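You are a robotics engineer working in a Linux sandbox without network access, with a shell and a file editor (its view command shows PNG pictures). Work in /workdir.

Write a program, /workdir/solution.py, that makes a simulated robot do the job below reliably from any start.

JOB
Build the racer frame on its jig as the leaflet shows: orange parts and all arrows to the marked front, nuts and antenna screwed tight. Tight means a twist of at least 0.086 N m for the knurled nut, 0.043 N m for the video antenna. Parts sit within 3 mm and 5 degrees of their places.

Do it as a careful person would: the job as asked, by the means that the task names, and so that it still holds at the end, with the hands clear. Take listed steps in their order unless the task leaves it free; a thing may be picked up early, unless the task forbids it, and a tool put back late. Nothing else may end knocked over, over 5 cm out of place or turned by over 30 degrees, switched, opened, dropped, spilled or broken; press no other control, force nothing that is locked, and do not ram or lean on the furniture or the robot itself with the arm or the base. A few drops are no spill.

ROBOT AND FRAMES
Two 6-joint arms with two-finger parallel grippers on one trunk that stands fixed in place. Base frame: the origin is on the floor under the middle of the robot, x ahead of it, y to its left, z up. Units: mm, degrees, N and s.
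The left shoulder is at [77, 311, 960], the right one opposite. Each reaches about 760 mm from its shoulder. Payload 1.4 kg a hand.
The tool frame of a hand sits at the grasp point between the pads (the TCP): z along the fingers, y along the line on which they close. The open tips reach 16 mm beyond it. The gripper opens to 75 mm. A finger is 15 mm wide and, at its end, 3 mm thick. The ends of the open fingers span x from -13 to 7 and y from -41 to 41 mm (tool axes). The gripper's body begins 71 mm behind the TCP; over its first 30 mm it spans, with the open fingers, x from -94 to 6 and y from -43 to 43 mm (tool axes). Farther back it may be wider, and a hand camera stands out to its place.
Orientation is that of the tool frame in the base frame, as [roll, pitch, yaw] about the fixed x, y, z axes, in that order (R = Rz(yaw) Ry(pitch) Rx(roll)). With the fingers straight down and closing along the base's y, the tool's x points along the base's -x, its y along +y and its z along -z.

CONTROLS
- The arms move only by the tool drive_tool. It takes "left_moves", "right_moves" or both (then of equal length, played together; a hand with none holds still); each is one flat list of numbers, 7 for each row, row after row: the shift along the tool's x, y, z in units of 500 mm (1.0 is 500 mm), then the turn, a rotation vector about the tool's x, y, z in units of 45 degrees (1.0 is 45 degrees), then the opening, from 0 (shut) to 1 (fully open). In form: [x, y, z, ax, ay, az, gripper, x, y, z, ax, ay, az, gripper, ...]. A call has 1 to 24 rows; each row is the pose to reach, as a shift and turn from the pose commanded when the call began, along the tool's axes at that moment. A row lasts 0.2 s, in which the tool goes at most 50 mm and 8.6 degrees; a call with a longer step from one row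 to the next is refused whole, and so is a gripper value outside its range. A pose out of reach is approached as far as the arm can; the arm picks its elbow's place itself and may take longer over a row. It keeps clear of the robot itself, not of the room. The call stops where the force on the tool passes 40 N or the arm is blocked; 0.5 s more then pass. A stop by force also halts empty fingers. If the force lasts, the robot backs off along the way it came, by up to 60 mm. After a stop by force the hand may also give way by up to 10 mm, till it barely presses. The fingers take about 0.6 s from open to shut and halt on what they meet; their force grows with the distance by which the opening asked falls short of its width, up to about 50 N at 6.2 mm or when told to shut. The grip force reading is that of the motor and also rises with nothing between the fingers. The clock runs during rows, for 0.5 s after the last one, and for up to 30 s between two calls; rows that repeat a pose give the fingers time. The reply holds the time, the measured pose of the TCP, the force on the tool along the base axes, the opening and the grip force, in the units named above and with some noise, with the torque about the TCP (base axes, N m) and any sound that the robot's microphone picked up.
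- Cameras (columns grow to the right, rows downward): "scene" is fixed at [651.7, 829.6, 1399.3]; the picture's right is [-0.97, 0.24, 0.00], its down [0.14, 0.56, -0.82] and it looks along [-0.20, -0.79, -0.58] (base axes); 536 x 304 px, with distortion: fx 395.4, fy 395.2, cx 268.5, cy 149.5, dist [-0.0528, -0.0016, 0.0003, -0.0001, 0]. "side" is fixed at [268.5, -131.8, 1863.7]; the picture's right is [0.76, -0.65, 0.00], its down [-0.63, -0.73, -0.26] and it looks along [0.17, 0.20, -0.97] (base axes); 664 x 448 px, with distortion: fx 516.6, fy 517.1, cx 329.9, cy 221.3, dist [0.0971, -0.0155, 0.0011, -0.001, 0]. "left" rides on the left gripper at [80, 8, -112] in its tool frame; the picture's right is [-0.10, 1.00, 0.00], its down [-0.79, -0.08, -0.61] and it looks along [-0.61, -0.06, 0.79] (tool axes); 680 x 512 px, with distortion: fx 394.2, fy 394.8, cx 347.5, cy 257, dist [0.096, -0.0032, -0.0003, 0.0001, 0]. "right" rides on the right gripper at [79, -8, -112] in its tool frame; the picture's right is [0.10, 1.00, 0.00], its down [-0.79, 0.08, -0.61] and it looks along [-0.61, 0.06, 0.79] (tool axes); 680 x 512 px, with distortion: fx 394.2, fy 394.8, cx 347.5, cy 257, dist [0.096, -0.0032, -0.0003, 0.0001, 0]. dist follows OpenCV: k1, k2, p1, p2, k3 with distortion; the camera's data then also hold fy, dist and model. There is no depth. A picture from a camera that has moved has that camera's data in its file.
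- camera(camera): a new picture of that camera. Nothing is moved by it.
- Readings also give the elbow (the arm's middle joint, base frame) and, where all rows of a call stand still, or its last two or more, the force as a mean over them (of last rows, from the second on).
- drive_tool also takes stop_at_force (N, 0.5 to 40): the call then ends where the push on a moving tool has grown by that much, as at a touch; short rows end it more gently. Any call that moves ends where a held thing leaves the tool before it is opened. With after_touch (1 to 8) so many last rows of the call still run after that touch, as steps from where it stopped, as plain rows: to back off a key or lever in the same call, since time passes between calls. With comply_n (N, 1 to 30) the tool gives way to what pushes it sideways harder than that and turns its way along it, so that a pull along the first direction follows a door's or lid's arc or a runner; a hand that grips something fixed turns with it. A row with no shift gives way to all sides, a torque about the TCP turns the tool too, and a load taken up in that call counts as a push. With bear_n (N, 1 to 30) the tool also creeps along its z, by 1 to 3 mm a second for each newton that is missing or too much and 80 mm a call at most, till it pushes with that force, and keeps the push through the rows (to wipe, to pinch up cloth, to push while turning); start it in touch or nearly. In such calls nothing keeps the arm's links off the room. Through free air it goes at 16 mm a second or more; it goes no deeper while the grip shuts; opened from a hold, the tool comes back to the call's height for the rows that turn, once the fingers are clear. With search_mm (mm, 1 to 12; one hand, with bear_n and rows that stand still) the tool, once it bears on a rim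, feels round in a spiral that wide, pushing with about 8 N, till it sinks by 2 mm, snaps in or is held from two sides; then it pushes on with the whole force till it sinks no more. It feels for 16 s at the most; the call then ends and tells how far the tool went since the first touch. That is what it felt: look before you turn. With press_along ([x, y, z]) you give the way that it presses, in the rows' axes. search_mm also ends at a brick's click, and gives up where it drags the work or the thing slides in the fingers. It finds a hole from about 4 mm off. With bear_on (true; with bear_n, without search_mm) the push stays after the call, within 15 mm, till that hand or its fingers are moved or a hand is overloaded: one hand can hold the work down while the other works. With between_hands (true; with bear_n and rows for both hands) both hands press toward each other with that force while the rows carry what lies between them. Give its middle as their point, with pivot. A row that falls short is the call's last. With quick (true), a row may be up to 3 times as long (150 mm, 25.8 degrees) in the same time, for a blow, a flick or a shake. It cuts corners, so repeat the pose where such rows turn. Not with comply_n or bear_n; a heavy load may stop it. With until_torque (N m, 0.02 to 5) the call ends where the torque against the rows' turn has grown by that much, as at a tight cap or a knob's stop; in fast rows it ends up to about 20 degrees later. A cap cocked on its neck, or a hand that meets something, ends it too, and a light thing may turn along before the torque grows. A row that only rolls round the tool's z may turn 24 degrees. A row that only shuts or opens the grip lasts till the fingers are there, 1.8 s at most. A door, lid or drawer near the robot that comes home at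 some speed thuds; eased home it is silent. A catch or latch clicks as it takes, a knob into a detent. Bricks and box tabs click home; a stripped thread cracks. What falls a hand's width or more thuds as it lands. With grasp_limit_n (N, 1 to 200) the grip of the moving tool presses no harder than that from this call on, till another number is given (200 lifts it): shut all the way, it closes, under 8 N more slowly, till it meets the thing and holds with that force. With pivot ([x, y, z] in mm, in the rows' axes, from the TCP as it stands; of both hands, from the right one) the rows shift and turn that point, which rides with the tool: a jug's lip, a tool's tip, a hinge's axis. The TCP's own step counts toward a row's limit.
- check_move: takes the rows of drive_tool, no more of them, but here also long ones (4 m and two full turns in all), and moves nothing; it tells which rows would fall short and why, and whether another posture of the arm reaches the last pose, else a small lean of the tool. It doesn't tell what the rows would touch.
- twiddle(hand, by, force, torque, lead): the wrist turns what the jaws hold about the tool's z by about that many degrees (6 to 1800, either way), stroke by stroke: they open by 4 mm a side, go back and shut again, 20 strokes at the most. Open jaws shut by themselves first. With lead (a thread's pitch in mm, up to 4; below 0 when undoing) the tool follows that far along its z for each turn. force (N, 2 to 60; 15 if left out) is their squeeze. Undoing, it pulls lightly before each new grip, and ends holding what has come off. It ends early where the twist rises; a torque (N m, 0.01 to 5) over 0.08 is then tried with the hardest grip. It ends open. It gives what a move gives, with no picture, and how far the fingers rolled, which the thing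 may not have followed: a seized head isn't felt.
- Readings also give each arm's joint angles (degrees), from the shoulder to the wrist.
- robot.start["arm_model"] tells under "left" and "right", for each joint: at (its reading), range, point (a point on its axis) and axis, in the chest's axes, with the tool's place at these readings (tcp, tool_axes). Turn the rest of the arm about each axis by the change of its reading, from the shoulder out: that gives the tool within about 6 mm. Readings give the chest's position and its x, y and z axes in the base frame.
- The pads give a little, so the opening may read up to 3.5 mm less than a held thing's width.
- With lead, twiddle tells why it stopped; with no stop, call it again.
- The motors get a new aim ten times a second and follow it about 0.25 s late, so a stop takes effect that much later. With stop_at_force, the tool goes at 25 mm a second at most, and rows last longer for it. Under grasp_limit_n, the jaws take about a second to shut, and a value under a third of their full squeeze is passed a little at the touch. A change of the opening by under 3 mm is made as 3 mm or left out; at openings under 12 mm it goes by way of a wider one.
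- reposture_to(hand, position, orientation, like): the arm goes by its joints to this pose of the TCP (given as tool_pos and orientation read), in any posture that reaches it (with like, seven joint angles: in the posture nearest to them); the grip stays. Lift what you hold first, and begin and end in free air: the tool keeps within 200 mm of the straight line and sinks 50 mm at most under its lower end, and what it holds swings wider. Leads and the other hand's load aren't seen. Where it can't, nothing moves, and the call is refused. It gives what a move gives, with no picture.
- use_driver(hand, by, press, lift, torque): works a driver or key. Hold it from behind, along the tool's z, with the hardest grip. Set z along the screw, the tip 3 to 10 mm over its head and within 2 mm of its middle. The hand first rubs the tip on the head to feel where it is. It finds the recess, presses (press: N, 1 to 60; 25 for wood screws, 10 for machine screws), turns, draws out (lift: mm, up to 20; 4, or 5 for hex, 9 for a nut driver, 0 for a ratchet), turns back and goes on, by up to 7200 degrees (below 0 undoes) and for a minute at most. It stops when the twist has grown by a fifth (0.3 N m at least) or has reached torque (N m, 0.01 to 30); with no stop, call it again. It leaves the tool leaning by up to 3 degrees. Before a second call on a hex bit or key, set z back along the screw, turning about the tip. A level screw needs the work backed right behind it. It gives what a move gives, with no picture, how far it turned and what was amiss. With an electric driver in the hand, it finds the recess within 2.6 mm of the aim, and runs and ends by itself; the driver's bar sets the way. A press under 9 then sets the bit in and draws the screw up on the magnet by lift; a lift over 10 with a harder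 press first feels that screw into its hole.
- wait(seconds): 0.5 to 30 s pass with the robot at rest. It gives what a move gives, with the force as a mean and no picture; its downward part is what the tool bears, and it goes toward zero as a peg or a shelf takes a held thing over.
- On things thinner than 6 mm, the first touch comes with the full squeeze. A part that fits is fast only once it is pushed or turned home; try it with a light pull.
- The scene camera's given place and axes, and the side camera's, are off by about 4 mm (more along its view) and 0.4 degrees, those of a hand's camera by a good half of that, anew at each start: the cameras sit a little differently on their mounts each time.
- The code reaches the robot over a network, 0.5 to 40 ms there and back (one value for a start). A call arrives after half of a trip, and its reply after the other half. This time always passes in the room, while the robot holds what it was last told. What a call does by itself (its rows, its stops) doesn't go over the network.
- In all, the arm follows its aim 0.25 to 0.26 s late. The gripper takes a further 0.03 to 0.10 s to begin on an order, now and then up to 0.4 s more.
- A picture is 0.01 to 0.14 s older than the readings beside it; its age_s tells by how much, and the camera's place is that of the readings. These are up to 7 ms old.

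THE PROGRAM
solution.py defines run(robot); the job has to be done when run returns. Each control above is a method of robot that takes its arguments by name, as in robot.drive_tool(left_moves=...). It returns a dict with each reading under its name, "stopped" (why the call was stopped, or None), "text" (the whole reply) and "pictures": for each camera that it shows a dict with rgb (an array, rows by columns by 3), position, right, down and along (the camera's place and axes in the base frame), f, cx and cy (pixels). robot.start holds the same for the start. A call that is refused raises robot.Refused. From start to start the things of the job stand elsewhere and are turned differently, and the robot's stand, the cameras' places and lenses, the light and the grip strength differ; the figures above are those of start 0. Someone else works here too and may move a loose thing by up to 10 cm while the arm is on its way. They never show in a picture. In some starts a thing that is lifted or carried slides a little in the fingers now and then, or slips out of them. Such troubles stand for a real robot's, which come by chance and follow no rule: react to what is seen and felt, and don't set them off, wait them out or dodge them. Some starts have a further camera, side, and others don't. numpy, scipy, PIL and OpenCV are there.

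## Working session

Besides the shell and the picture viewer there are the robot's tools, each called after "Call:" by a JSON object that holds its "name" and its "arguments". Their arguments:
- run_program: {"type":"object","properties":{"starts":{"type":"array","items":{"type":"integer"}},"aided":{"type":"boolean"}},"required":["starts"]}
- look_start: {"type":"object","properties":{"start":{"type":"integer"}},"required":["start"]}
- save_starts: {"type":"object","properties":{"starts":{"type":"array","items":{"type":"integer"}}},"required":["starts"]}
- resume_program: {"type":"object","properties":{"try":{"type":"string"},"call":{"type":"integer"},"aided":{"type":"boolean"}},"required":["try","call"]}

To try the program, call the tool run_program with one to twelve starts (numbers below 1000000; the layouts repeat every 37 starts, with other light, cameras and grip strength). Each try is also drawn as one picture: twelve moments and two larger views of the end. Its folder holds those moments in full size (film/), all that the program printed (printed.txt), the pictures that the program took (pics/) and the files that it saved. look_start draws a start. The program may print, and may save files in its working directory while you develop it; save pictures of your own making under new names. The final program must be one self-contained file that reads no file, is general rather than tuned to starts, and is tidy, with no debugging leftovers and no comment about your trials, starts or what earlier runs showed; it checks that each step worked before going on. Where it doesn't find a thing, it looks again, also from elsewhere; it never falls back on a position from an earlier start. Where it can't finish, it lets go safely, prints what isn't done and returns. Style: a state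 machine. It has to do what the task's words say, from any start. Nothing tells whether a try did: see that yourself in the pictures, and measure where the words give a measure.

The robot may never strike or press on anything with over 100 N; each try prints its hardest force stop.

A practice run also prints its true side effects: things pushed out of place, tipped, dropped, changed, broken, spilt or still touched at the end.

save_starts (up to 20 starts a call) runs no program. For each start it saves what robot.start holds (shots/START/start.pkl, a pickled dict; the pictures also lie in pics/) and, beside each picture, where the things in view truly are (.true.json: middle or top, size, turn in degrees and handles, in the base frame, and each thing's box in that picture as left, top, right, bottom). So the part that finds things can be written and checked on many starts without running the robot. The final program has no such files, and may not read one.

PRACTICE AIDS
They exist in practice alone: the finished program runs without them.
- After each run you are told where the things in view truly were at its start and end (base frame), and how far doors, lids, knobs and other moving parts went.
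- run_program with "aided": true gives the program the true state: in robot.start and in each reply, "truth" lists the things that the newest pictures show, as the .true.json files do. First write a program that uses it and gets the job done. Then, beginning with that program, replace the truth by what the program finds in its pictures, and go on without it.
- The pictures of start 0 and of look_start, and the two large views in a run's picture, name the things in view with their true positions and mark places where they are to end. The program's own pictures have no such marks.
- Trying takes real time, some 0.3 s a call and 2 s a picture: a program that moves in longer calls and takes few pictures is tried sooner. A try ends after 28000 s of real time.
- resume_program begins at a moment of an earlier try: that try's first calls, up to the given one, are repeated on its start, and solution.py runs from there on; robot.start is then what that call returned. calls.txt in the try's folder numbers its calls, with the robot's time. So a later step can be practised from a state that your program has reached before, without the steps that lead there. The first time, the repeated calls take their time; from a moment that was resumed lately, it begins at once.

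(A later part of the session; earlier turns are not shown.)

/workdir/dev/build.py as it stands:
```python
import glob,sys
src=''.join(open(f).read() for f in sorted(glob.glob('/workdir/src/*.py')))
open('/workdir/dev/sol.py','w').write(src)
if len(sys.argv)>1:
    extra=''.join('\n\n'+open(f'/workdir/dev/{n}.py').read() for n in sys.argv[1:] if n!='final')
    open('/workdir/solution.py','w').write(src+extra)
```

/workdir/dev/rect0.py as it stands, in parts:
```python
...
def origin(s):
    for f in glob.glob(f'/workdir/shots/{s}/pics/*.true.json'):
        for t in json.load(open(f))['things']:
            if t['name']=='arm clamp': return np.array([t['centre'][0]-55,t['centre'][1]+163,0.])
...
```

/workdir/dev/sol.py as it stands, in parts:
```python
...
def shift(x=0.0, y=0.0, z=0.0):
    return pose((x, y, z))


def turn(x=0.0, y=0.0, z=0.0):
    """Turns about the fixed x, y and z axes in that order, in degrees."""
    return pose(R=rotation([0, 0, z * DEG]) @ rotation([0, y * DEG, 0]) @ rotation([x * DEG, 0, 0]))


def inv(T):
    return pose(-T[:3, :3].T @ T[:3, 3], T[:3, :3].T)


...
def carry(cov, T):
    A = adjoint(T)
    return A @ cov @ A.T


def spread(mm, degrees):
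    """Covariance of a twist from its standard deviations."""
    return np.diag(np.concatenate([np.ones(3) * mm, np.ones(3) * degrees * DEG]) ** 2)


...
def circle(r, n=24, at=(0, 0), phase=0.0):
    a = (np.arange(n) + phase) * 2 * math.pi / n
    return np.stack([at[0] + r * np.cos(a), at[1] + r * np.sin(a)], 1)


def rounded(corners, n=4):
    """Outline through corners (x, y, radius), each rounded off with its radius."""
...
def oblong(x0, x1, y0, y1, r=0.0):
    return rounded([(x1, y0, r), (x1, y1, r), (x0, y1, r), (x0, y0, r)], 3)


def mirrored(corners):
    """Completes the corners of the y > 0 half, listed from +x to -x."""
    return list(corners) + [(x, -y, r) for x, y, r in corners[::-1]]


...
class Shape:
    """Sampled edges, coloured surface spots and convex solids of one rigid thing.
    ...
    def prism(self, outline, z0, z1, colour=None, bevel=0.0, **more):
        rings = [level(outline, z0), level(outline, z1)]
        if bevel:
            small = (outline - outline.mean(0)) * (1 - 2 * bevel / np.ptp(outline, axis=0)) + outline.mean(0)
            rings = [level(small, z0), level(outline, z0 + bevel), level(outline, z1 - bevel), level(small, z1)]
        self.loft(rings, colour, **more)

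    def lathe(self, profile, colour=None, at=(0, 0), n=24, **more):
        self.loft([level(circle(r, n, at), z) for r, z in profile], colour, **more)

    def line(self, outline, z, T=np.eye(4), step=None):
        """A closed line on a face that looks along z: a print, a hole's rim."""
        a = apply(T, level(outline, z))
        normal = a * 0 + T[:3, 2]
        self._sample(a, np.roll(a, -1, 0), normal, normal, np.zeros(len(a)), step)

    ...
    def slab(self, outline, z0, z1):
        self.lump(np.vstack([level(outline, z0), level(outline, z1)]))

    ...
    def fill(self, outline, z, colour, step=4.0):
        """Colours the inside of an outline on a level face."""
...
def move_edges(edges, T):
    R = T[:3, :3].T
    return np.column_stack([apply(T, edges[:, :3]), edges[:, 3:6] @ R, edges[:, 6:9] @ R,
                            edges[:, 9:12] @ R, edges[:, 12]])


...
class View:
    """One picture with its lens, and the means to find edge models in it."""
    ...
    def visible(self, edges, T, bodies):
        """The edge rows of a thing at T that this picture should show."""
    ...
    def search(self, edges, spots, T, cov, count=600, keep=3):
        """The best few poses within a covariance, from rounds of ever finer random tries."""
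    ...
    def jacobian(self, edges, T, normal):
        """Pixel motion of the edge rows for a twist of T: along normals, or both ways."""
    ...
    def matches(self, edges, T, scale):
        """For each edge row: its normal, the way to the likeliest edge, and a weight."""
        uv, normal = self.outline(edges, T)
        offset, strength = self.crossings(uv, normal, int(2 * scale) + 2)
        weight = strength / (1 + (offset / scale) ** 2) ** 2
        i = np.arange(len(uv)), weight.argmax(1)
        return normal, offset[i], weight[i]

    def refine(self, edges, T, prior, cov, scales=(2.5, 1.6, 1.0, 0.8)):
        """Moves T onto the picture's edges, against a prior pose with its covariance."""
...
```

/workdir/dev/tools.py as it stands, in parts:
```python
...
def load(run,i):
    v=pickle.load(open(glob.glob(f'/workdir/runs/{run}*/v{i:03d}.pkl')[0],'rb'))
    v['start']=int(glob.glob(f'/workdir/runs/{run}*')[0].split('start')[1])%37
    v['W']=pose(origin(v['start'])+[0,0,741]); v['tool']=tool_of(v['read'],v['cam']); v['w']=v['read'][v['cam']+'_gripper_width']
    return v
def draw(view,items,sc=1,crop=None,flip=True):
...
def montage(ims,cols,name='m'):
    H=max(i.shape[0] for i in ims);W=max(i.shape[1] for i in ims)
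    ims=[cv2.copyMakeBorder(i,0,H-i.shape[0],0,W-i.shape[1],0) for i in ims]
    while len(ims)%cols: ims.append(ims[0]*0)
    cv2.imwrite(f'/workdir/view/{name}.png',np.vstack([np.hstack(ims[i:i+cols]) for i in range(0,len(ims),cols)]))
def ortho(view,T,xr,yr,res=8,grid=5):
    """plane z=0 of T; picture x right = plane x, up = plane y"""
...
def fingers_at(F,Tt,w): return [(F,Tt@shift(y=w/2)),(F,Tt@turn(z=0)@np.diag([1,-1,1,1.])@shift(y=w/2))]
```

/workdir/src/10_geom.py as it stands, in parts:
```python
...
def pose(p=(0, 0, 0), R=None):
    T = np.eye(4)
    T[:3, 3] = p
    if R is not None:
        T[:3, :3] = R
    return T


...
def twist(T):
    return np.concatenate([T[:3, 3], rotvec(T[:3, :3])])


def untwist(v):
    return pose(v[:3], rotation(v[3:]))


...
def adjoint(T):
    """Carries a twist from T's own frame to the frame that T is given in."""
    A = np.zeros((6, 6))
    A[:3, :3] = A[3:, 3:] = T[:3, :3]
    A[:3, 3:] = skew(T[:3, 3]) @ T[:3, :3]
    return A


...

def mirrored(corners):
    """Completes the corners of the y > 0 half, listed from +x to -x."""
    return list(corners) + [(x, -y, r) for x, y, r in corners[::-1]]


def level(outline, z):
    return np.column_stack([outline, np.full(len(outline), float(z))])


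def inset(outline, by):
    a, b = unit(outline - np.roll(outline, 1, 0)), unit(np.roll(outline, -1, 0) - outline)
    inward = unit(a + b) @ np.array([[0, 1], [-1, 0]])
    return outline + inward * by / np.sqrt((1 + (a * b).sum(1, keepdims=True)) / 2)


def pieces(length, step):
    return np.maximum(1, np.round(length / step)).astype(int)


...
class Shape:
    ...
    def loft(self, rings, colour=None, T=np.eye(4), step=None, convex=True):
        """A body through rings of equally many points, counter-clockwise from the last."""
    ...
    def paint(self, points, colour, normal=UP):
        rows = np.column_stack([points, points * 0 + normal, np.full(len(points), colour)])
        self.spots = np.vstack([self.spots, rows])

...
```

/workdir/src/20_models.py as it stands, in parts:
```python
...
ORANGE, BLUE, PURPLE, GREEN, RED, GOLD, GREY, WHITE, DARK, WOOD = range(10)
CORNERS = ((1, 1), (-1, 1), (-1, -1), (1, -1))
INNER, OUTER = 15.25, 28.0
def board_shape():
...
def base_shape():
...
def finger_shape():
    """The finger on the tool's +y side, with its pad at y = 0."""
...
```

View /workdir/view/m.png

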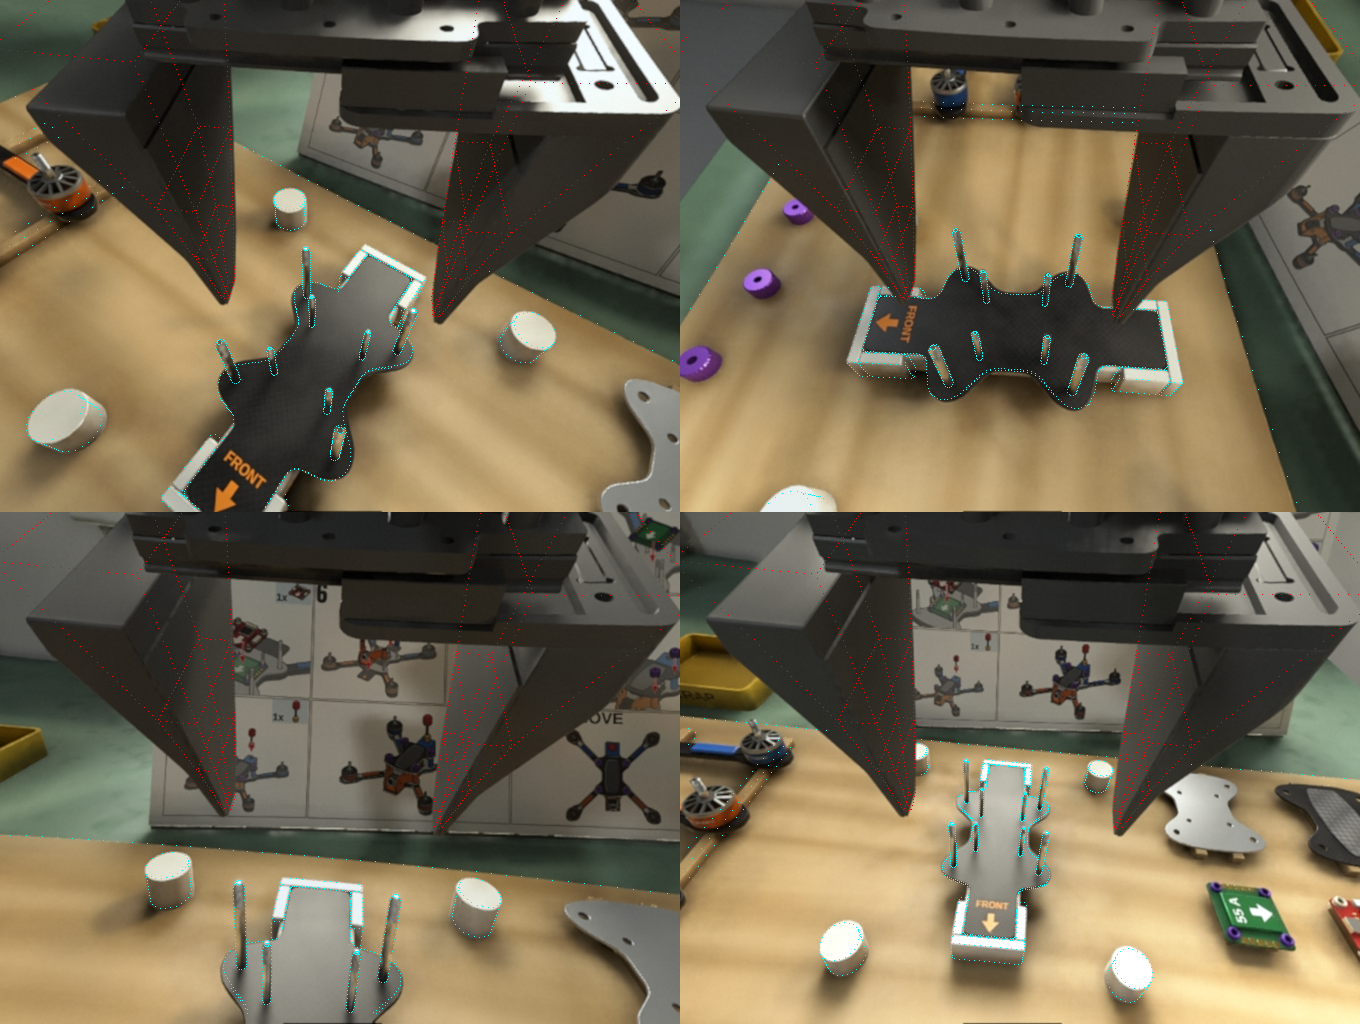

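```bash
cd /workdir; cat >> src/20_models.py <<'E'


def waisted_plate(half, thick):
    s = Shape(1.5)
    outline = rounded(mirrored(half + [(-x, y, r) for x, y, r in half[::-1]]))
    s.prism(outline, 0, thick, convex=False)
    s.fill(outline, thick, GREY, 7)
    s.slab(oblong(-40, 40, -20, 20), 0, thick)
    for x in (1, -1):
        s.slab(outline[outline[:, 0] * x > 20][::2], 0, thick)
    return s


def clamp_shape():
    s = waisted_plate([(41.0, 14.0, 30.0), (35.0, 44.0, 9.0), (11.0, 21.0, 10.0)], 2)
    for corner in np.array(CORNERS):
        s.line(circle(2.6, 12, corner * OUTER), 2)
        s.line(circle(2.1, 12, corner * INNER), 2)
    return s


def top_shape():
    s = waisted_plate([(41.0, 14.0, 30.0), (35.0, 44.0, 9.0), (11.0, 21.0, 10.0)], 2)
    for corner in np.array(CORNERS):
        s.line(circle(2.6, 12, corner * OUTER), 2)
    half = [(38.0, 12.0, 3.0), (10.0, 16.0, 0)]
    s.prism(rounded(mirrored(half + [(-x, y, r) for x, y, r in half[::-1]])), 2, 3.6)
    return s


def speed_shape():
    s = Shape(1.2)
    s.prism(oblong(-20, 20, -20, 20, 3.0), 3.0, 4.6)
    for corner in np.array(CORNERS):
        s.lathe([(3.3, 0), (3.3, 8)], PURPLE, corner * INNER, 12)
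        s.line(circle(2.0, 12, corner * INNER), 8)
    return s


def flight_shape():
    s = Shape(1.2)
    s.prism(oblong(-19, 19, -19, 19, 3.0), 3.0, 4.6)
    for corner in np.array(CORNERS):
        s.lathe([(3.3, 0), (3.3, 8)], WHITE, corner * INNER, 12)
        s.line(circle(2.0, 12, corner * INNER), 8)
    return s


def nut_shape():
    s = Shape(1.0)
    s.lathe([(6.8, 0), (7.3, 0.6), (7.3, 9.4), (6.8, 10)], PURPLE)
    s.line(circle(2.0, 12), 10)
    return s


def motor_shape(colour):
    """A motor arm along +x, with the motor's axis at the origin."""
    s = Shape(1.5)
    outline = rounded(mirrored([(14.0, 7.0, 12.0), (4.0, 16.0, 12.0), (-8.0, 14.0, 12.0), (-24.0, 7.0, 10.0), (-102.0, 7.0, 4.0)]))
    s.prism(outline, 0, 5, convex=False)
    s.slab(oblong(-102, -10, -7, 7), 0, 5)
    s.slab(circle(14, 12), 0, 5)
    s.lathe([(14.0, 9.0), (14.0, 23.0)], colour)
    s.lathe([(2.5, 23), (2.5, 40)], n=12)
    s.prism(oblong(-56.0, -24.0, -5.0, 5.0), 5, 7.0, colour)
    s.line(circle(2.6, 12, (-75.4, 0)), 5)
    s.line(circle(2.1, 12, (-93.4, 0)), 5)
    return s
E
python3 dev/build.py; cat > dev/t2.py <<'E'
from tools import *
B,P,F=board_shape(),base_shape(),finger_shape()
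bodies=[(B,np.eye(4)),(P,np.eye(4)),(clamp_shape(),shift(55,-163,8)),(top_shape(),shift(55,-267,8)),(speed_shape(),shift(-35,-163,7)@turn(z=90)),(flight_shape(),shift(-35,-239,7))]
bodies+=[(motor_shape(c),shift(x,193,8)@turn(z=-90)) for x,c in((-126,0),(-62,1),(2,0),(66,1))]
bodies+=[(nut_shape(),shift(x-438,y-25,0)) for x,y in((291,114),(293,52),(309,21),(304,-45))]
E=np.vstack([move_edges(s.edges,T) for s,T in bodies])
out=pickle.load(open('dev/poses.pkl','rb'));run='006';VV={}
for i in list(range(2,24))+list(range(42,50)):
    v=load(run,i);V=View(v['pic']);t=time.time()
    Tt=inv(V.given)@v['tool'];V.fingers=fingers_at(F,Tt,v['w'])
    T=inv(V.given)@v['W']
    cov=carry(spread(8,3),inv(v['W'])@v['tool']@shift(z=-100))
    e=V.visible(E,T,[(s,T@A) for s,A in bodies])
    best=None
    for T1 in V.search(e,B.spots[:0],T,cov,6000,3):
        e1=V.visible(E,T1,[(s,T1@A) for s,A in bodies]);f=V.refine(e1,T1,T,cov,(4,3,2,1.5,1))
        if best is None or f.share>best[0].share: best=f,e1
    f,e1=best
    print(i,round(f.share,2),end='; ')
    out[run,i]=f.T;VV[i]=V
pickle.dump(out,open('/workdir/dev/poses.pkl','wb'))
v=load('007_start16',1);V=View(v['pic'])
montage([ortho(VV[15],out[run,15]@shift(55,-163,10),(-45,45),(-42,42),7),ortho(VV[19],out[run,19]@shift(55,-267,10),(-45,45),(-42,42),7),
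 ortho(VV[6],out[run,6]@shift(-35,-163,15)@turn(z=90),(-24,24),(-22,22),13),ortho(VV[10],out[run,10]@shift(-35,-239,11.6),(-24,24),(-22,22),13)],2)
montage([ortho(V,out['007_start16',1]@shift(0,0,20),(-82,82),(-42,42),8),ortho(VV[47],out[run,47]@shift(2,193,13)@turn(z=-90),(-110,30),(-20,20),9)],1,'m2')
E
python3 dev/t2.py
```

```text
2 0.7; 3 0.66; 4 0.69; 5 0.68; 6 0.62; 7 0.64; 8 0.64; 9 0.65; 10 0.66; 11 0.66; 12 0.57; 13 0.72; 14 0.65; 15 0.59; 16 0.52; 17 0.58; 18 0.42; 19 0.54; 20 0.61; 21 0.64; 22 0.59; 23 0.6; 42 0.56; 43 0.43; 44 0.45; 45 0.56; 46 0.54; 47 0.44; 48 0.49; 49 0.49; 
```

View /workdir/view/m.png

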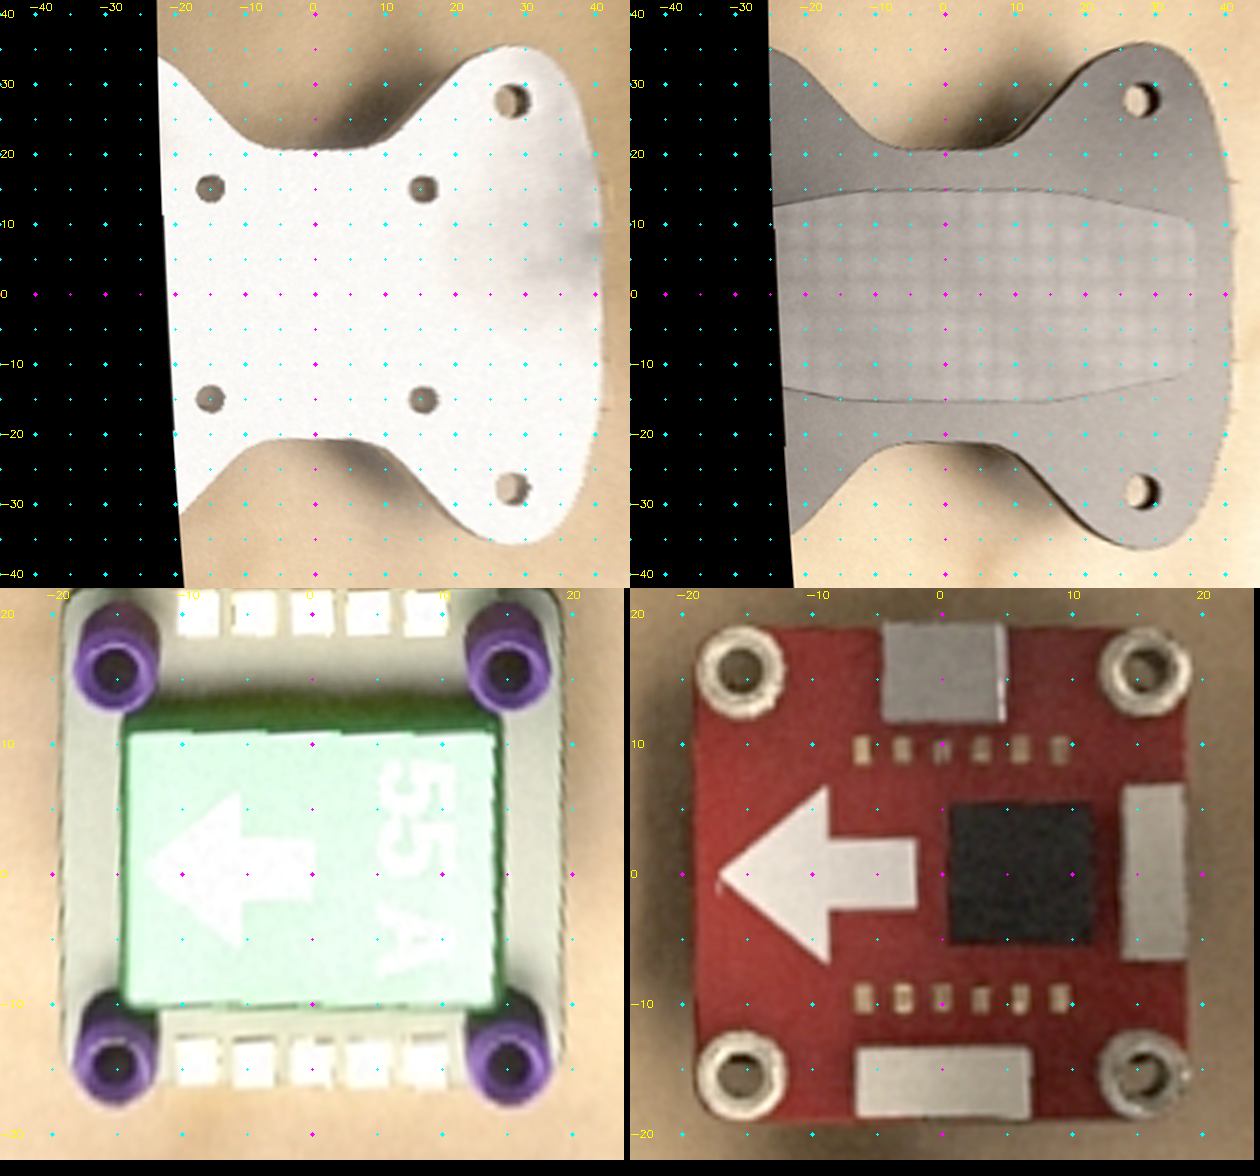

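View /workdir/view/m2.png

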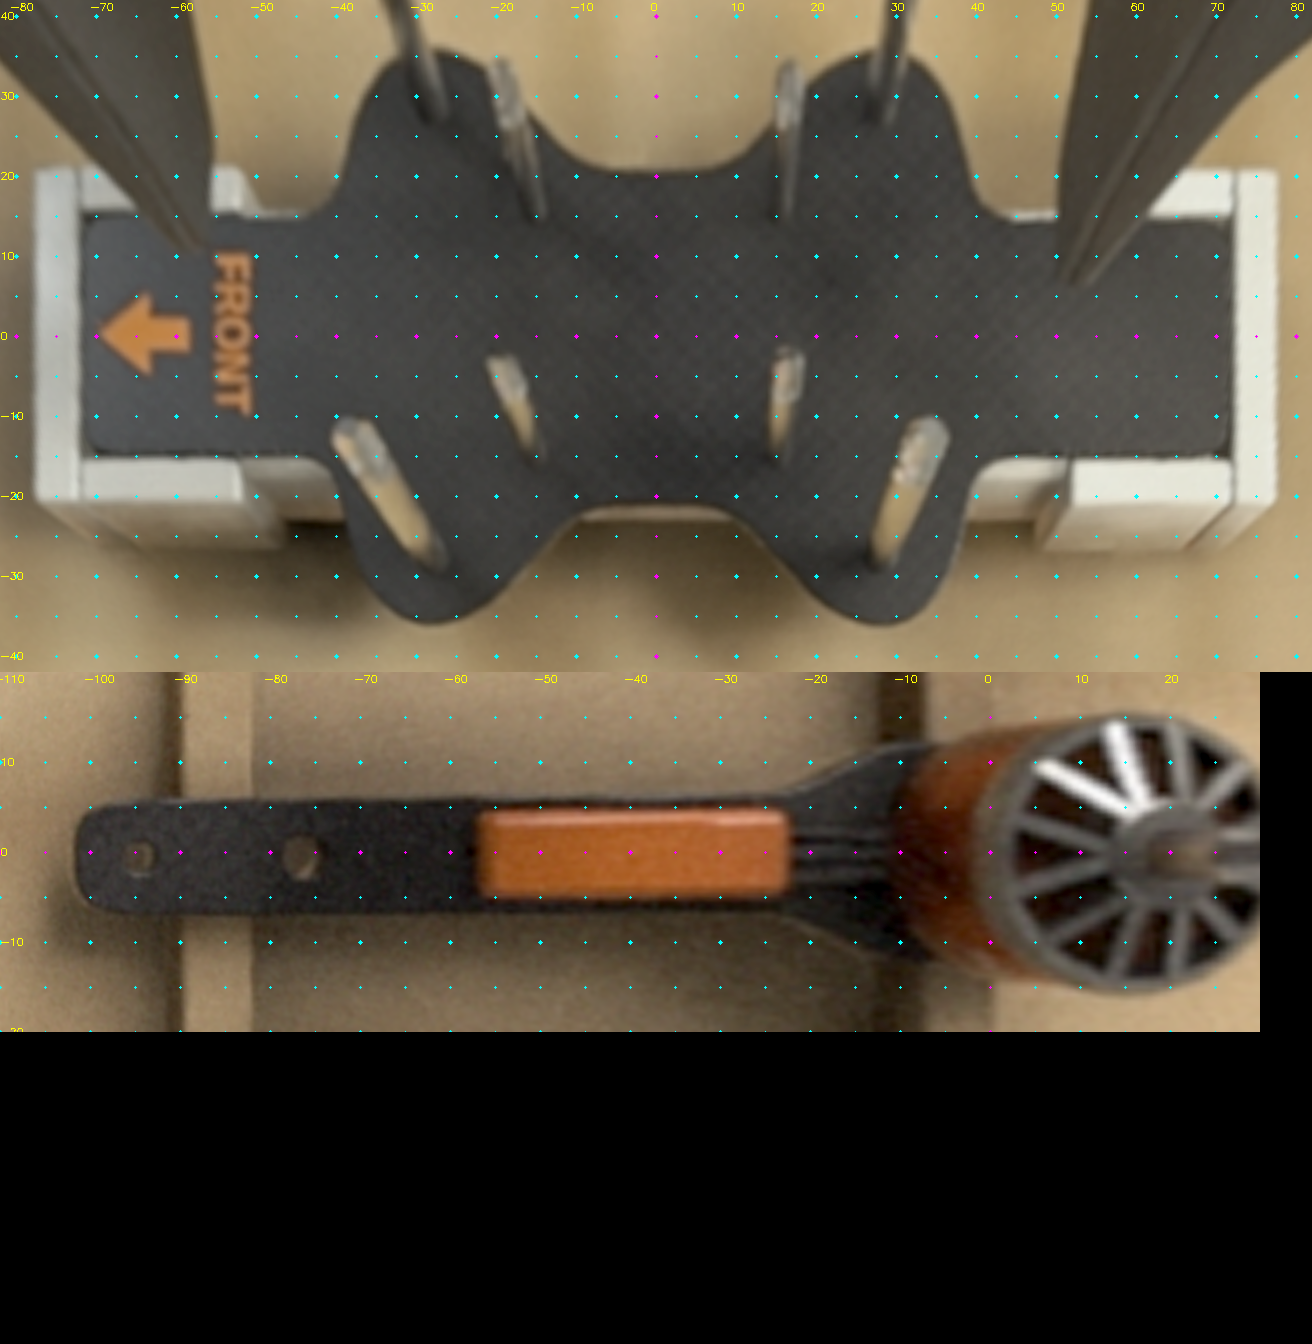

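```bash
cd /workdir; python3 - <<'E'
s=open('src/10_geom.py').read()
s=s.replace('''def mirrored(corners):
    """Completes the corners of the y > 0 half, listed from +x to -x."""
    return list(corners) + [(x, -y, r) for x, y, r in corners[::-1]]
''','''def mirrored(half):
    """Completes an outline from its y > 0 half, listed from +x to -x."""
    half = np.array(half, float)
    return np.vstack([half, half[::-1] * [1, -1, 1][:half.shape[1]]])


def quartered(quarter):
    """Completes an outline from its quarter with x, y > 0."""
    return mirrored(quarter + [(-x, *rest) for x, *rest in quarter[::-1]])


def softened(outline):
    """Cuts an outline's corners, twice."""
    for _ in range(2):
        after = np.roll(outline, -1, 0)
        outline = np.stack([0.75 * outline + 0.25 * after, 0.25 * outline + 0.75 * after], 1).reshape(-1, 2)
    return outline
''')
a=s.index('def inset(');b=s.index('def pieces(')
s=s[:a]+s[b:]
open('src/10_geom.py','w').write(s)
E
cat > src/20_models.py <<'E'


# ---------------------------------------------------------------- the things

ORANGE, BLUE, PURPLE, GREEN, RED, GOLD, GREY, WHITE, DARK, WOOD = range(10)
CORNERS = np.array([(1, 1), (-1, 1), (-1, -1), (1, -1)])
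INNER, OUTER = 15.25, 28


def arrow(tip, neck, tail, wide, narrow):
    return np.array([(tip, 0), (neck, -wide), (neck, -narrow), (tail, -narrow),
                     (tail, narrow), (neck, narrow), (neck, wide)])


def board_shape():
    s = Shape(2)
    s.prism(oblong(-180.0, 120.0, -340.0, 340.0, 8.0), -11, 0, step=9)
    for corner in CORNERS:
        s.prism(circle(10.0, 24, corner * 80.6), 0, 20.0, WHITE)
    for end in (turn(), turn(z=180)):
        wall, side, top = 72.5, 20.5, 20.1
        s.prism(oblong(wall, 77.5, -side, side), 0, top, WHITE, T=end, step=3)
        cheek = oblong(52.0, wall, 15.5, side)
        for outline in (cheek, cheek[::-1] * [1, -1]):
            s.prism(outline, 0, top, T=end, step=3)
    s.slab(oblong(-72, 72, -15, 15), 0, 18)
    for y in (198.0, 279.0):
        s.prism(oblong(-155.0, 95.0, -4, 4) + [0, y], 0, 8, step=8)
    return s


def base_shape():
    s = Shape(1.5)
    outline = softened(quartered([(72.0, 9.0), (71.5, 15.0), (60.0, 15.0), (41.0, 15.0), (37.0, 37.0), (22.0, 37.0), (11.0, 21.0)]))
    s.prism(outline, 18, 20, convex=False)
    s.fill(outline, 20, GREY, 8)
    s.line(arrow(-69.7, -63.3, -58.3, 5.2, 2.1), 20)
    s.slab(oblong(-72, 72, -15, 15), 18, 20)
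    s.slab(oblong(-30, 30, -21, 21), 18, 20)
    for x in (1, -1):
        s.slab(np.vstack([circle(8, 8, (x * OUTER, y)) for y in (OUTER, -OUTER)]), 18, 20)
    for corner in CORNERS:
        thick, thin_pin = 2.0, 1.5
        s.lathe([(thick, 20), (thick, 60.0), (1.0, 62.0)], at=corner * OUTER, n=12, step=2)
        s.lathe([(thin_pin, 20), (thin_pin, 46.0), (0.7, 48.0)], at=corner * INNER, n=12, step=2)
    return s


def finger_shape():
    """The finger on the tool's +y side, with its pad at y = 0."""
    s = Shape(1.5)
    rings = [level(oblong(x0, x1, 0, y), z) for z, x0, x1, y in (
        (-71, -60, 6.0, 27.0), (-30, -33.0, 6.1, 11.0), (-8, -18.0, 6.2, 6.0), (16.0, -1.0, 6.3, 2.5))]
    s.loft(rings, convex=False)
    for pair in zip(rings, rings[1:]):
        s.lump(np.vstack(pair))
    s.slab(oblong(-94, 8, -45, 28), -86, -71)
    return s


def waisted_plate():
    s = Shape(1.5)
    outline = softened(quartered([(41.0, 15.0), (36.0, 37.0), (22.0, 37.0), (11.0, 21.0)]))
    s.prism(outline, 0, 2, convex=False)
    s.fill(outline, 2, GREY, 7)
    s.slab(oblong(-38, 38, -21, 21), 0, 2)
    for x in (1, -1):
        s.slab(outline[outline[:, 0] * x > 18][::2], 0, 2)
    for corner in CORNERS:
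        s.line(circle(2.4, 12, corner * OUTER), 2)
    return s


def clamp_shape():
    s = waisted_plate()
    for corner in CORNERS:
        s.line(circle(1.95, 12, corner * INNER), 2)
    return s


def top_shape():
    s = waisted_plate()
    s.prism(rounded(quartered([(34.0, 11.0, 2), (15.0, 15.0, 0)])), 2, 3.6)
    return s


def circuit_board(half, colour, grommet):
    s = Shape(1.2)
    s.prism(oblong(-half, half, -half, half, 3.0), 3.0, 4.6, colour)
    for corner in CORNERS:
        s.lathe([(3.3, 0), (3.3, 7.0), (3.0, 7.6)], grommet, corner * INNER, 12)
        s.line(circle(1.9, 12, corner * INNER), 7.6)
    return s


def speed_shape():
    s = circuit_board(20.0, GREEN, PURPLE)
    long, wide, top = 15.0, 11.0, 7.6
    s.prism(oblong(-long, long, -wide, wide, 1), 4.6, top, GREEN)
    mark = arrow(-13.0, -5.5, 0.0, 6.0, 2.4)
    s.line(mark, top)
    s.fill(mark, top, WHITE, 2)
    return s


def flight_shape():
    s = circuit_board(19.0, RED, WHITE)
    s.prism(oblong(-4.4, 4.4, 11.6, 19.0), 4.6, 7.6, WHITE)
    s.prism(oblong(-6.5, 6.5, -18.5, -13.5), 4.6, 7.5, WHITE)
    s.prism(oblong(13.5, 18.5, -6.5, 6.5), 4.6, 7.5, WHITE)
    s.prism(oblong(0.5, 11.5, -5.5, 5.5), 4.6, 5.6, GREY)
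    mark = arrow(-17.2, -8.7, -2.0, 6.8, 2.7)
    s.line(mark, 4.6)
    s.fill(mark, 4.6, WHITE, 2)
    return s


def nut_shape():
    s = Shape(1)
    r, rim, bevel, top = 7.3, 6.8, 0.6, 10.0
    s.lathe([(rim, 0), (r, bevel), (r, top - bevel), (rim, top)], PURPLE)
    s.line(circle(2.0, 12), top)
    return s


def motor_shape(colour):
    """A motor arm along +x, with the motor's axis at the origin."""
    s = Shape(1.5)
    outline = softened(mirrored([(14.0, 6.0), (6.0, 14.0), (-8.0, 14.0), (-22.0, 6.5), (-35.0, 6.5), (-92.0, 6.5), (-101.0, 6.5), (-101.5, 2.0)]))
    s.prism(outline, 0, 5, convex=False)
    s.slab(oblong(-101, -10, -6, 6), 0, 5)
    s.slab(circle(13, 12), 0, 5)
    bell, lid, shaft = 14.0, 23.0, 2.5
    s.lathe([(bell, 9.0), (bell, lid - 1), (13.0, lid)])
    s.paint(level(circle(bell, 40), 15), colour, level(circle(1, 40), 0))
    s.lathe([(shaft, lid + 2), (shaft, 40.0)], n=12)
    s.prism(oblong(-56.0, -24.0, -1, 1) * [1, 5.0], 5, 7.0, colour)
    s.fill(oblong(-100, -60, -6, 6), 5, GREY, 5)
    for x, r in ((OUTER, 2.3), (INNER, 1.9)):
        s.line(circle(r, 12, (x * math.sqrt(2) - 115.0, 0)), 5)
    return s
E
cat > dev/ba.py <<'E'
"""bundle adjustment of float literals in model functions"""
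from tools import *
import ast,sol,scipy.linalg
SRC='/workdir/src/20_models.py'
class Params:
    def __init__(s,funcs):
        s.src=open(SRC).read();s.tree=ast.parse(s.src);s.nodes=[];s.owner=[]
        for f in s.tree.body:
            if isinstance(f,ast.FunctionDef) and f.name in funcs:
                skip=set()
                for n in ast.walk(f):
                    if isinstance(n,ast.Call) and getattr(n.func,'id',getattr(n.func,'attr',''))in('Shape','slab','fill','paint','lump'): skip|={id(m) for m in ast.walk(n)}
                for n in ast.walk(f):
                    if isinstance(n,ast.Constant) and type(n.value) is float and id(n) not in skip: s.nodes.append(n);s.owner.append(f.name)
        s.x=np.array([n.value for n in s.nodes]);s.x0=s.x.copy()
    def ns(s,x):
        for n,v in zip(s.nodes,x): n.value=float(v)
        d=dict(vars(sol));exec(compile(s.tree,'m','exec'),d);return d
    def write(s):
        lines=s.src.split('\n')
        for n,v in sorted(zip(s.nodes,s.x),key=lambda a:(a[0].lineno,-a[0].col_offset)):
            l=lines[n.lineno-1];lines[n.lineno-1]=l[:n.col_offset]+(f'{v:.2f}' if f'{v:.2f}'[-1]!='0' else f'{v:.1f}')+l[n.end_col_offset:]
        open(SRC,'w').write('\n'.join(lines))
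_p=sol.pieces
def shapes_and_jac(P,exprs):
    out={};ns=P.ns(P.x);rec={}
    for e in exprs:
        rec[e]=[]
        def pc(l,st,r=rec[e]): r.append(_p(l,st));return r[-1]
        sol.pieces=pc;out[e]=[eval(e,ns),{}]
    lump,cover,fill=Shape.lump,Shape._cover,Shape.fill
    Shape.lump=Shape._cover=Shape.fill=lambda *a,**k:None
    def uses(e,f):
        names={n.id for n in ast.walk(ast.parse(e)) if isinstance(n,ast.Name)}
        for _ in range(2):
            for g in P.tree.body:
                if isinstance(g,ast.FunctionDef) and g.name in names: names|={n.id for n in ast.walk(g) if isinstance(n,ast.Name)}
        return f in names
    for k in range(len(P.x)):
        x=P.x.copy();x[k]+=0.01;ns=P.ns(x)
        for e in exprs:
            if not uses(e,P.owner[k]): continue
            it=iter(rec[e]);sol.pieces=lambda l,st:next(it)
            out[e][1][k]=((eval(e,ns).edges[:,:3]-out[e][0].edges[:,:3])/0.01).astype(np.float32)
    sol.pieces=_p;Shape.lump,Shape._cover,Shape.fill=lump,cover,fill
    return out
def adjust(P,views,bodies,scales,sig=1.0,extra=None):
    """views: dict(V,T,prior,cov,bodies=[keys],Tt,w); bodies: key->dict(expr,T,prior,cov or None)"""
    exprs=sorted({b['expr'] for b in bodies.values()})
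    keys=[k for k,b in bodies.items() if b['cov'] is not None]
    n=len(P.x);bi={k:n+6*i for i,k in enumerate(keys)};v0=n+6*len(keys);N=v0+6*len(views)
    for scale in scales:
        S=shapes_and_jac(P,exprs);F=P.ns(P.x)['finger_shape']()
        H=np.zeros((N,N));g=np.zeros(N)
        H[range(n),range(n)]+=1/sig**2;g[:n]+=(P.x0-P.x)/sig**2
        def prior(i,T,T0,cov):
            K=np.linalg.inv(cov);H[i:i+6,i:i+6]+=K;g[i:i+6]-=K@twist(inv(T0)@T)
        for k in keys: prior(bi[k],bodies[k]['T'],bodies[k]['prior'],bodies[k]['cov'])
        stat={}
        for j,v in enumerate(views):
            V=v['V'];vi=v0+6*j;prior(vi,v['T'],v['prior'],v['cov'])
            V.fingers=fingers_at(F,v['Tt'],v['w']) if v.get('Tt') is not None else []
            occ=[(S[bodies[k]['expr']][0],v['T']@bodies[k]['T']) for k in v['bodies']];v['drawn']=[];sh=[]
            for k,(shape,T) in zip(v['bodies'],occ):
                E=V.visible(np.column_stack([shape.edges,np.arange(len(shape.edges))]),T,occ)
                if len(E)<5: continue
                idx=E[:,13].astype(int);normal,off,w=V.matches(E,T,scale);J=V.jacobian(E,T,normal)
                D=S[bodies[k]['expr']][1];cols=list(D)+list(range(vi,vi+6))
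                M=[np.array([(D[p][idx]*J[:,:3]).sum(1) for p in D]).T.reshape(len(E),-1),J@adjoint(inv(bodies[k]['T']))]
                if k in bi: M.append(J);cols+=list(range(bi[k],bi[k]+6))
                M=np.hstack(M);H[np.ix_(cols,cols)]+=M.T@(M*w[:,None]);g[cols]+=M.T@(w*off)
                good=(w>0.05)&(np.abs(off)<1.1);stat.setdefault(bodies[k]['expr'],[]).append((len(E),good.sum(),(off[good]**2).sum()));sh.append((len(E),good.sum()))
                v['drawn']+=[(E[good],T,(255,255,0)),(E[~good],T,(255,0,255))]
            v['share']=sum(b for a,b in sh)/max(1,sum(a for a,b in sh))
        d=scipy.linalg.solve(H,g,assume_a='pos')*1.25
        P.x=P.x+d[:n]
        for k in keys: bodies[k]['T']=bodies[k]['T']@untwist(d[bi[k]:bi[k]+6])
        for j,v in enumerate(views): v['T']=v['T']@untwist(d[v0+6*j:v0+6*j+6])
    for e,a in stat.items():
        a=np.sum(a,0);print(f'{e}: n {a[0]:.0f} good {a[1]/a[0]:.2f} rms {np.sqrt(a[2]/a[1]):.2f}',end='; ')
    print()
def truth_things(s):
    things={}
    for f in glob.glob(f'/workdir/shots/{s}/pics/*.true.json'):
        for t in json.load(open(f))['things']: things[(t['name'],tuple(t['centre']))]=t
    return list(things.values())
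KINDS={'orange motor arm':('motor_shape(0)',(-44,0,20),0),'blue motor arm':('motor_shape(1)',(-44,0,20),0),'arm clamp':('clamp_shape()',(0,0,1),90),'top plate':('top_shape()',(0,0,2),90),
 'speed controller':('speed_shape()',(0,0,4),90),'flight controller':('flight_shape()',(0,0,4),90),'knurled nut':('nut_shape()',(0,0,5),0),
 'camera cage':('cage_shape()',(-19.7,0,15.3),90),'tail mount':('tail_shape()',(18.2,0,19.4),90),'video antenna':('antenna_shape()',(0,0,27),90)}
def scene_bodies(run,s,bodies):
    o=origin(s)+[0,0,741];keys=['board',(run,'base')]
    bodies['board']=dict(expr='board_shape()',T=np.eye(4),cov=None)
    bodies[run,'base']=dict(expr='base_shape()',T=np.eye(4),prior=np.eye(4),cov=spread([.5,.5,.02],np.array([.02,.02,.3])))
    for i,t in enumerate(truth_things(s)):
        if t['name'] not in KINDS or t['tilt']>0: continue
        e,c,yaw=KINDS[t['name']]
        if not hasattr(sol,e.split('(')[0]): continue
        T=pose(np.array(t['centre'])-o)@turn(z=t['yaw']+yaw)@pose(-np.array(c,float));T[2,3]=t['foot_top_z'][0]-741
        bodies[run,i]=dict(expr=e,T=T,prior=T,cov=spread([1,1,.3 if 'contr' in t['name'] else .05],np.array([.1,.1,1])));keys.append((run,i))
    return keys
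def mkview(run,i,T,keys):
    v=load(run,i);V=View(v['pic']);T0=inv(V.given)@v['W']
    return dict(V=V,T=T,prior=T0,cov=carry(spread(15,5),inv(v['W'])@v['tool']),bodies=keys,Tt=inv(V.given)@v['tool'],w=v['w'],run=run,i=i,v=v)
E
cat > dev/t3.py <<'E'
from ba import *
poses=pickle.load(open('dev/poses.pkl','rb'));bodies={};views=[];K={}
for (run,i),T in poses.items():
    if run in('007_start24','007_start34') and i%2: continue
    if run not in K: K[run]=scene_bodies(run,load(run,i)['start'],bodies)
    views.append(mkview(run,i,T,K[run]))
P=Params('board_shape base_shape waisted_plate clamp_shape top_shape circuit_board speed_shape flight_shape nut_shape motor_shape'.split())
t=time.time();adjust(P,views,bodies,(3,3,2.5,2,2,1.5,1.5,1.2,1,1,1,1));print(time.time()-t);P.write()
for v in views: poses[v['run'],v['i']]=v['T']
pickle.dump(poses,open('/workdir/dev/poses.pkl','wb'))
print([(v['run'],v['i']) for v in views if v['share']<0.55])
for k,b in bodies.items():
    if k[1]=='base': print(k,twist(b['T'])*[1,1,1,57,57,57])
g=lambda r,i,c:[draw(v['V'],v['drawn'],2,c) for v in views if (v['run'],v['i'])==(r,i)][0]
montage([g('006',3,(0,0,380,280)),g('006',46,(60,0,440,280)),g('007_start16',6,(140,20,520,300)),g('007_start16',1,(150,50,530,330))],2)
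E
python3 dev/build.py; python3 dev/t3.py; python3 dev/build.py; grep -E "[0-9]\.[0-9]" src/20_models.py | cut -c1-150
```

```text
board_shape(): n 23322 good 0.85 rms 0.40; base_shape(): n 42972 good 0.87 rms 0.46; motor_shape(0): n 10956 good 0.70 rms 0.55; clamp_shape(): n 17190 good 0.83 rms 0.45; motor_shape(1): n 16034 good 0.71 rms 0.52; nut_shape(): n 1975 good 0.95 rms 0.19; speed_shape(): n 18258 good 0.80 rms 0.49; top_shape(): n 18193 good 0.81 rms 0.49; flight_shape(): n 12609 good 0.82 rms 0.47; 
100.49915742874146
[]
('007_start16', 'base') [-0.08  0.01 -0.   -0.01 -0.02 -0.  ]
('007_start34', 'base') [-0.07 -0.01 -0.01 -0.01 -0.01  0.01]
('007_start27', 'base') [-0.09  0.06 -0.   -0.01 -0.02  0.  ]
('007_start24', 'base') [-0.35  0.25  0.01 -0.02 -0.03  0.01]
('006', 'base') [-0.13  0.16 -0.   -0.01 -0.   -0.11]
INNER, OUTER = 15.25, 28
    s.prism(oblong(-179.38, 119.37, -339.14, 338.8, 7.28), -11, 0, step=9)
        s.prism(circle(10.91, 24, corner * 79.93), 0, 19.81, WHITE)
        wall, side, top = 72.66, 20.76, 19.87
        s.prism(oblong(wall, 77.65, -side, side), 0, top, WHITE, T=end, step=3)
        cheek = oblong(52.22, wall, 15.51, side)
    for y in (195.63, 277.42):
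        s.prism(oblong(-154.54, 93.88, -4, 4) + [0, y], 0, 8, step=8)
    s = Shape(1.5)
    outline = softened(quartered([(72.53, 14.61), (72.64, 15.53), (54.36, 15.52), (40.3, 13.77), (36.21, 35.09), (22.64, 36.74), (10.17, 20.32)]))
    s.line(arrow(-69.73, -63.26, -58.42, 5.44, 2.0), 20)
        thick, thin_pin = 1.99, 1.49
        s.lathe([(thick, 20), (thick, 60.27), (1.08, 62.47)], at=corner * OUTER, n=12, step=2)
        s.lathe([(thin_pin, 20), (thin_pin, 47.48), (0.83, 49.43)], at=corner * INNER, n=12, step=2)
    s = Shape(1.5)
        (-71, -60, 6.0, 27.0), (-30, -33.0, 6.1, 11.0), (-8, -18.0, 6.2, 6.0), (16.0, -1.0, 6.3, 2.5))]
    s = Shape(1.5)
    outline = softened(quartered([(41.02, 18.65), (33.8, 36.84), (21.07, 34.94), (10.09, 20.46)]))
        s.line(circle(2.43, 12, corner * OUTER), 2)
        s.line(circle(1.89, 12, corner * INNER), 2)
    s.prism(rounded(quartered([(33.71, 10.49, 2), (14.87, 14.54, 0)])), 2, 3.66)
    s = Shape(1.2)
    s.prism(oblong(-half, half, -half, half, 2.57), 3.87, 3.92, colour)
        s.lathe([(2.64, 0), (3.32, 7.28), (3.37, 7.22)], grommet, corner * INNER, 12)
        s.line(circle(1.78, 12, corner * INNER), 7.6)
    s = circuit_board(19.93, GREEN, PURPLE)
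    long, wide, top = 15.09, 11.05, 7.51
    s.prism(oblong(-long, long, -wide, wide, 1), 4.77, top, GREEN)
    mark = arrow(-13.19, -5.58, 0.06, 6.63, 2.44)
    s = circuit_board(18.96, RED, WHITE)
    s.prism(oblong(-4.69, 4.46, 11.57, 18.9), 4.11, 7.36, WHITE)
    s.prism(oblong(-6.65, 6.42, -18.28, -13.18), 7.02, 7.14, WHITE)
    s.prism(oblong(13.58, 18.14, -6.45, 6.6), 7.1, 7.14, WHITE)
    s.prism(oblong(0.08, 11.59, -5.63, 5.89), 4.56, 4.87, GREY)
    mark = arrow(-17.4, -8.79, -2.11, 7.09, 2.66)
    s.line(mark, 4.29)
    s.fill(mark, 4.6, WHITE, 2)
    r, rim, bevel, top = 7.57, 6.75, 0.89, 10.11
    s.line(circle(1.96, 12), top)
    s = Shape(1.5)
    outline = softened(mirrored([(16.91, 5.5), (6.58, 12.46), (-11.2, 11.22), (-21.85, 5.9), (-35.16, 6.1), (-92.02, 6.3), (-97.28, 5.14), (-98.35, 1.
    bell, lid, shaft = 13.46, 22.19, 2.43
    s.lathe([(bell, 7.75), (bell, lid - 1), (10.7, lid)])
    s.lathe([(shaft, lid + 2), (shaft, 39.55)], n=12)
    s.prism(oblong(-55.23, -23.91, -1, 1) * [1, 4.06], 5, 7.53, colour)
    for x, r in ((OUTER, 2.4), (INNER, 1.82)):
        s.line(circle(r, 12, (x * math.sqrt(2) - 112.89, 0)), 5)
```

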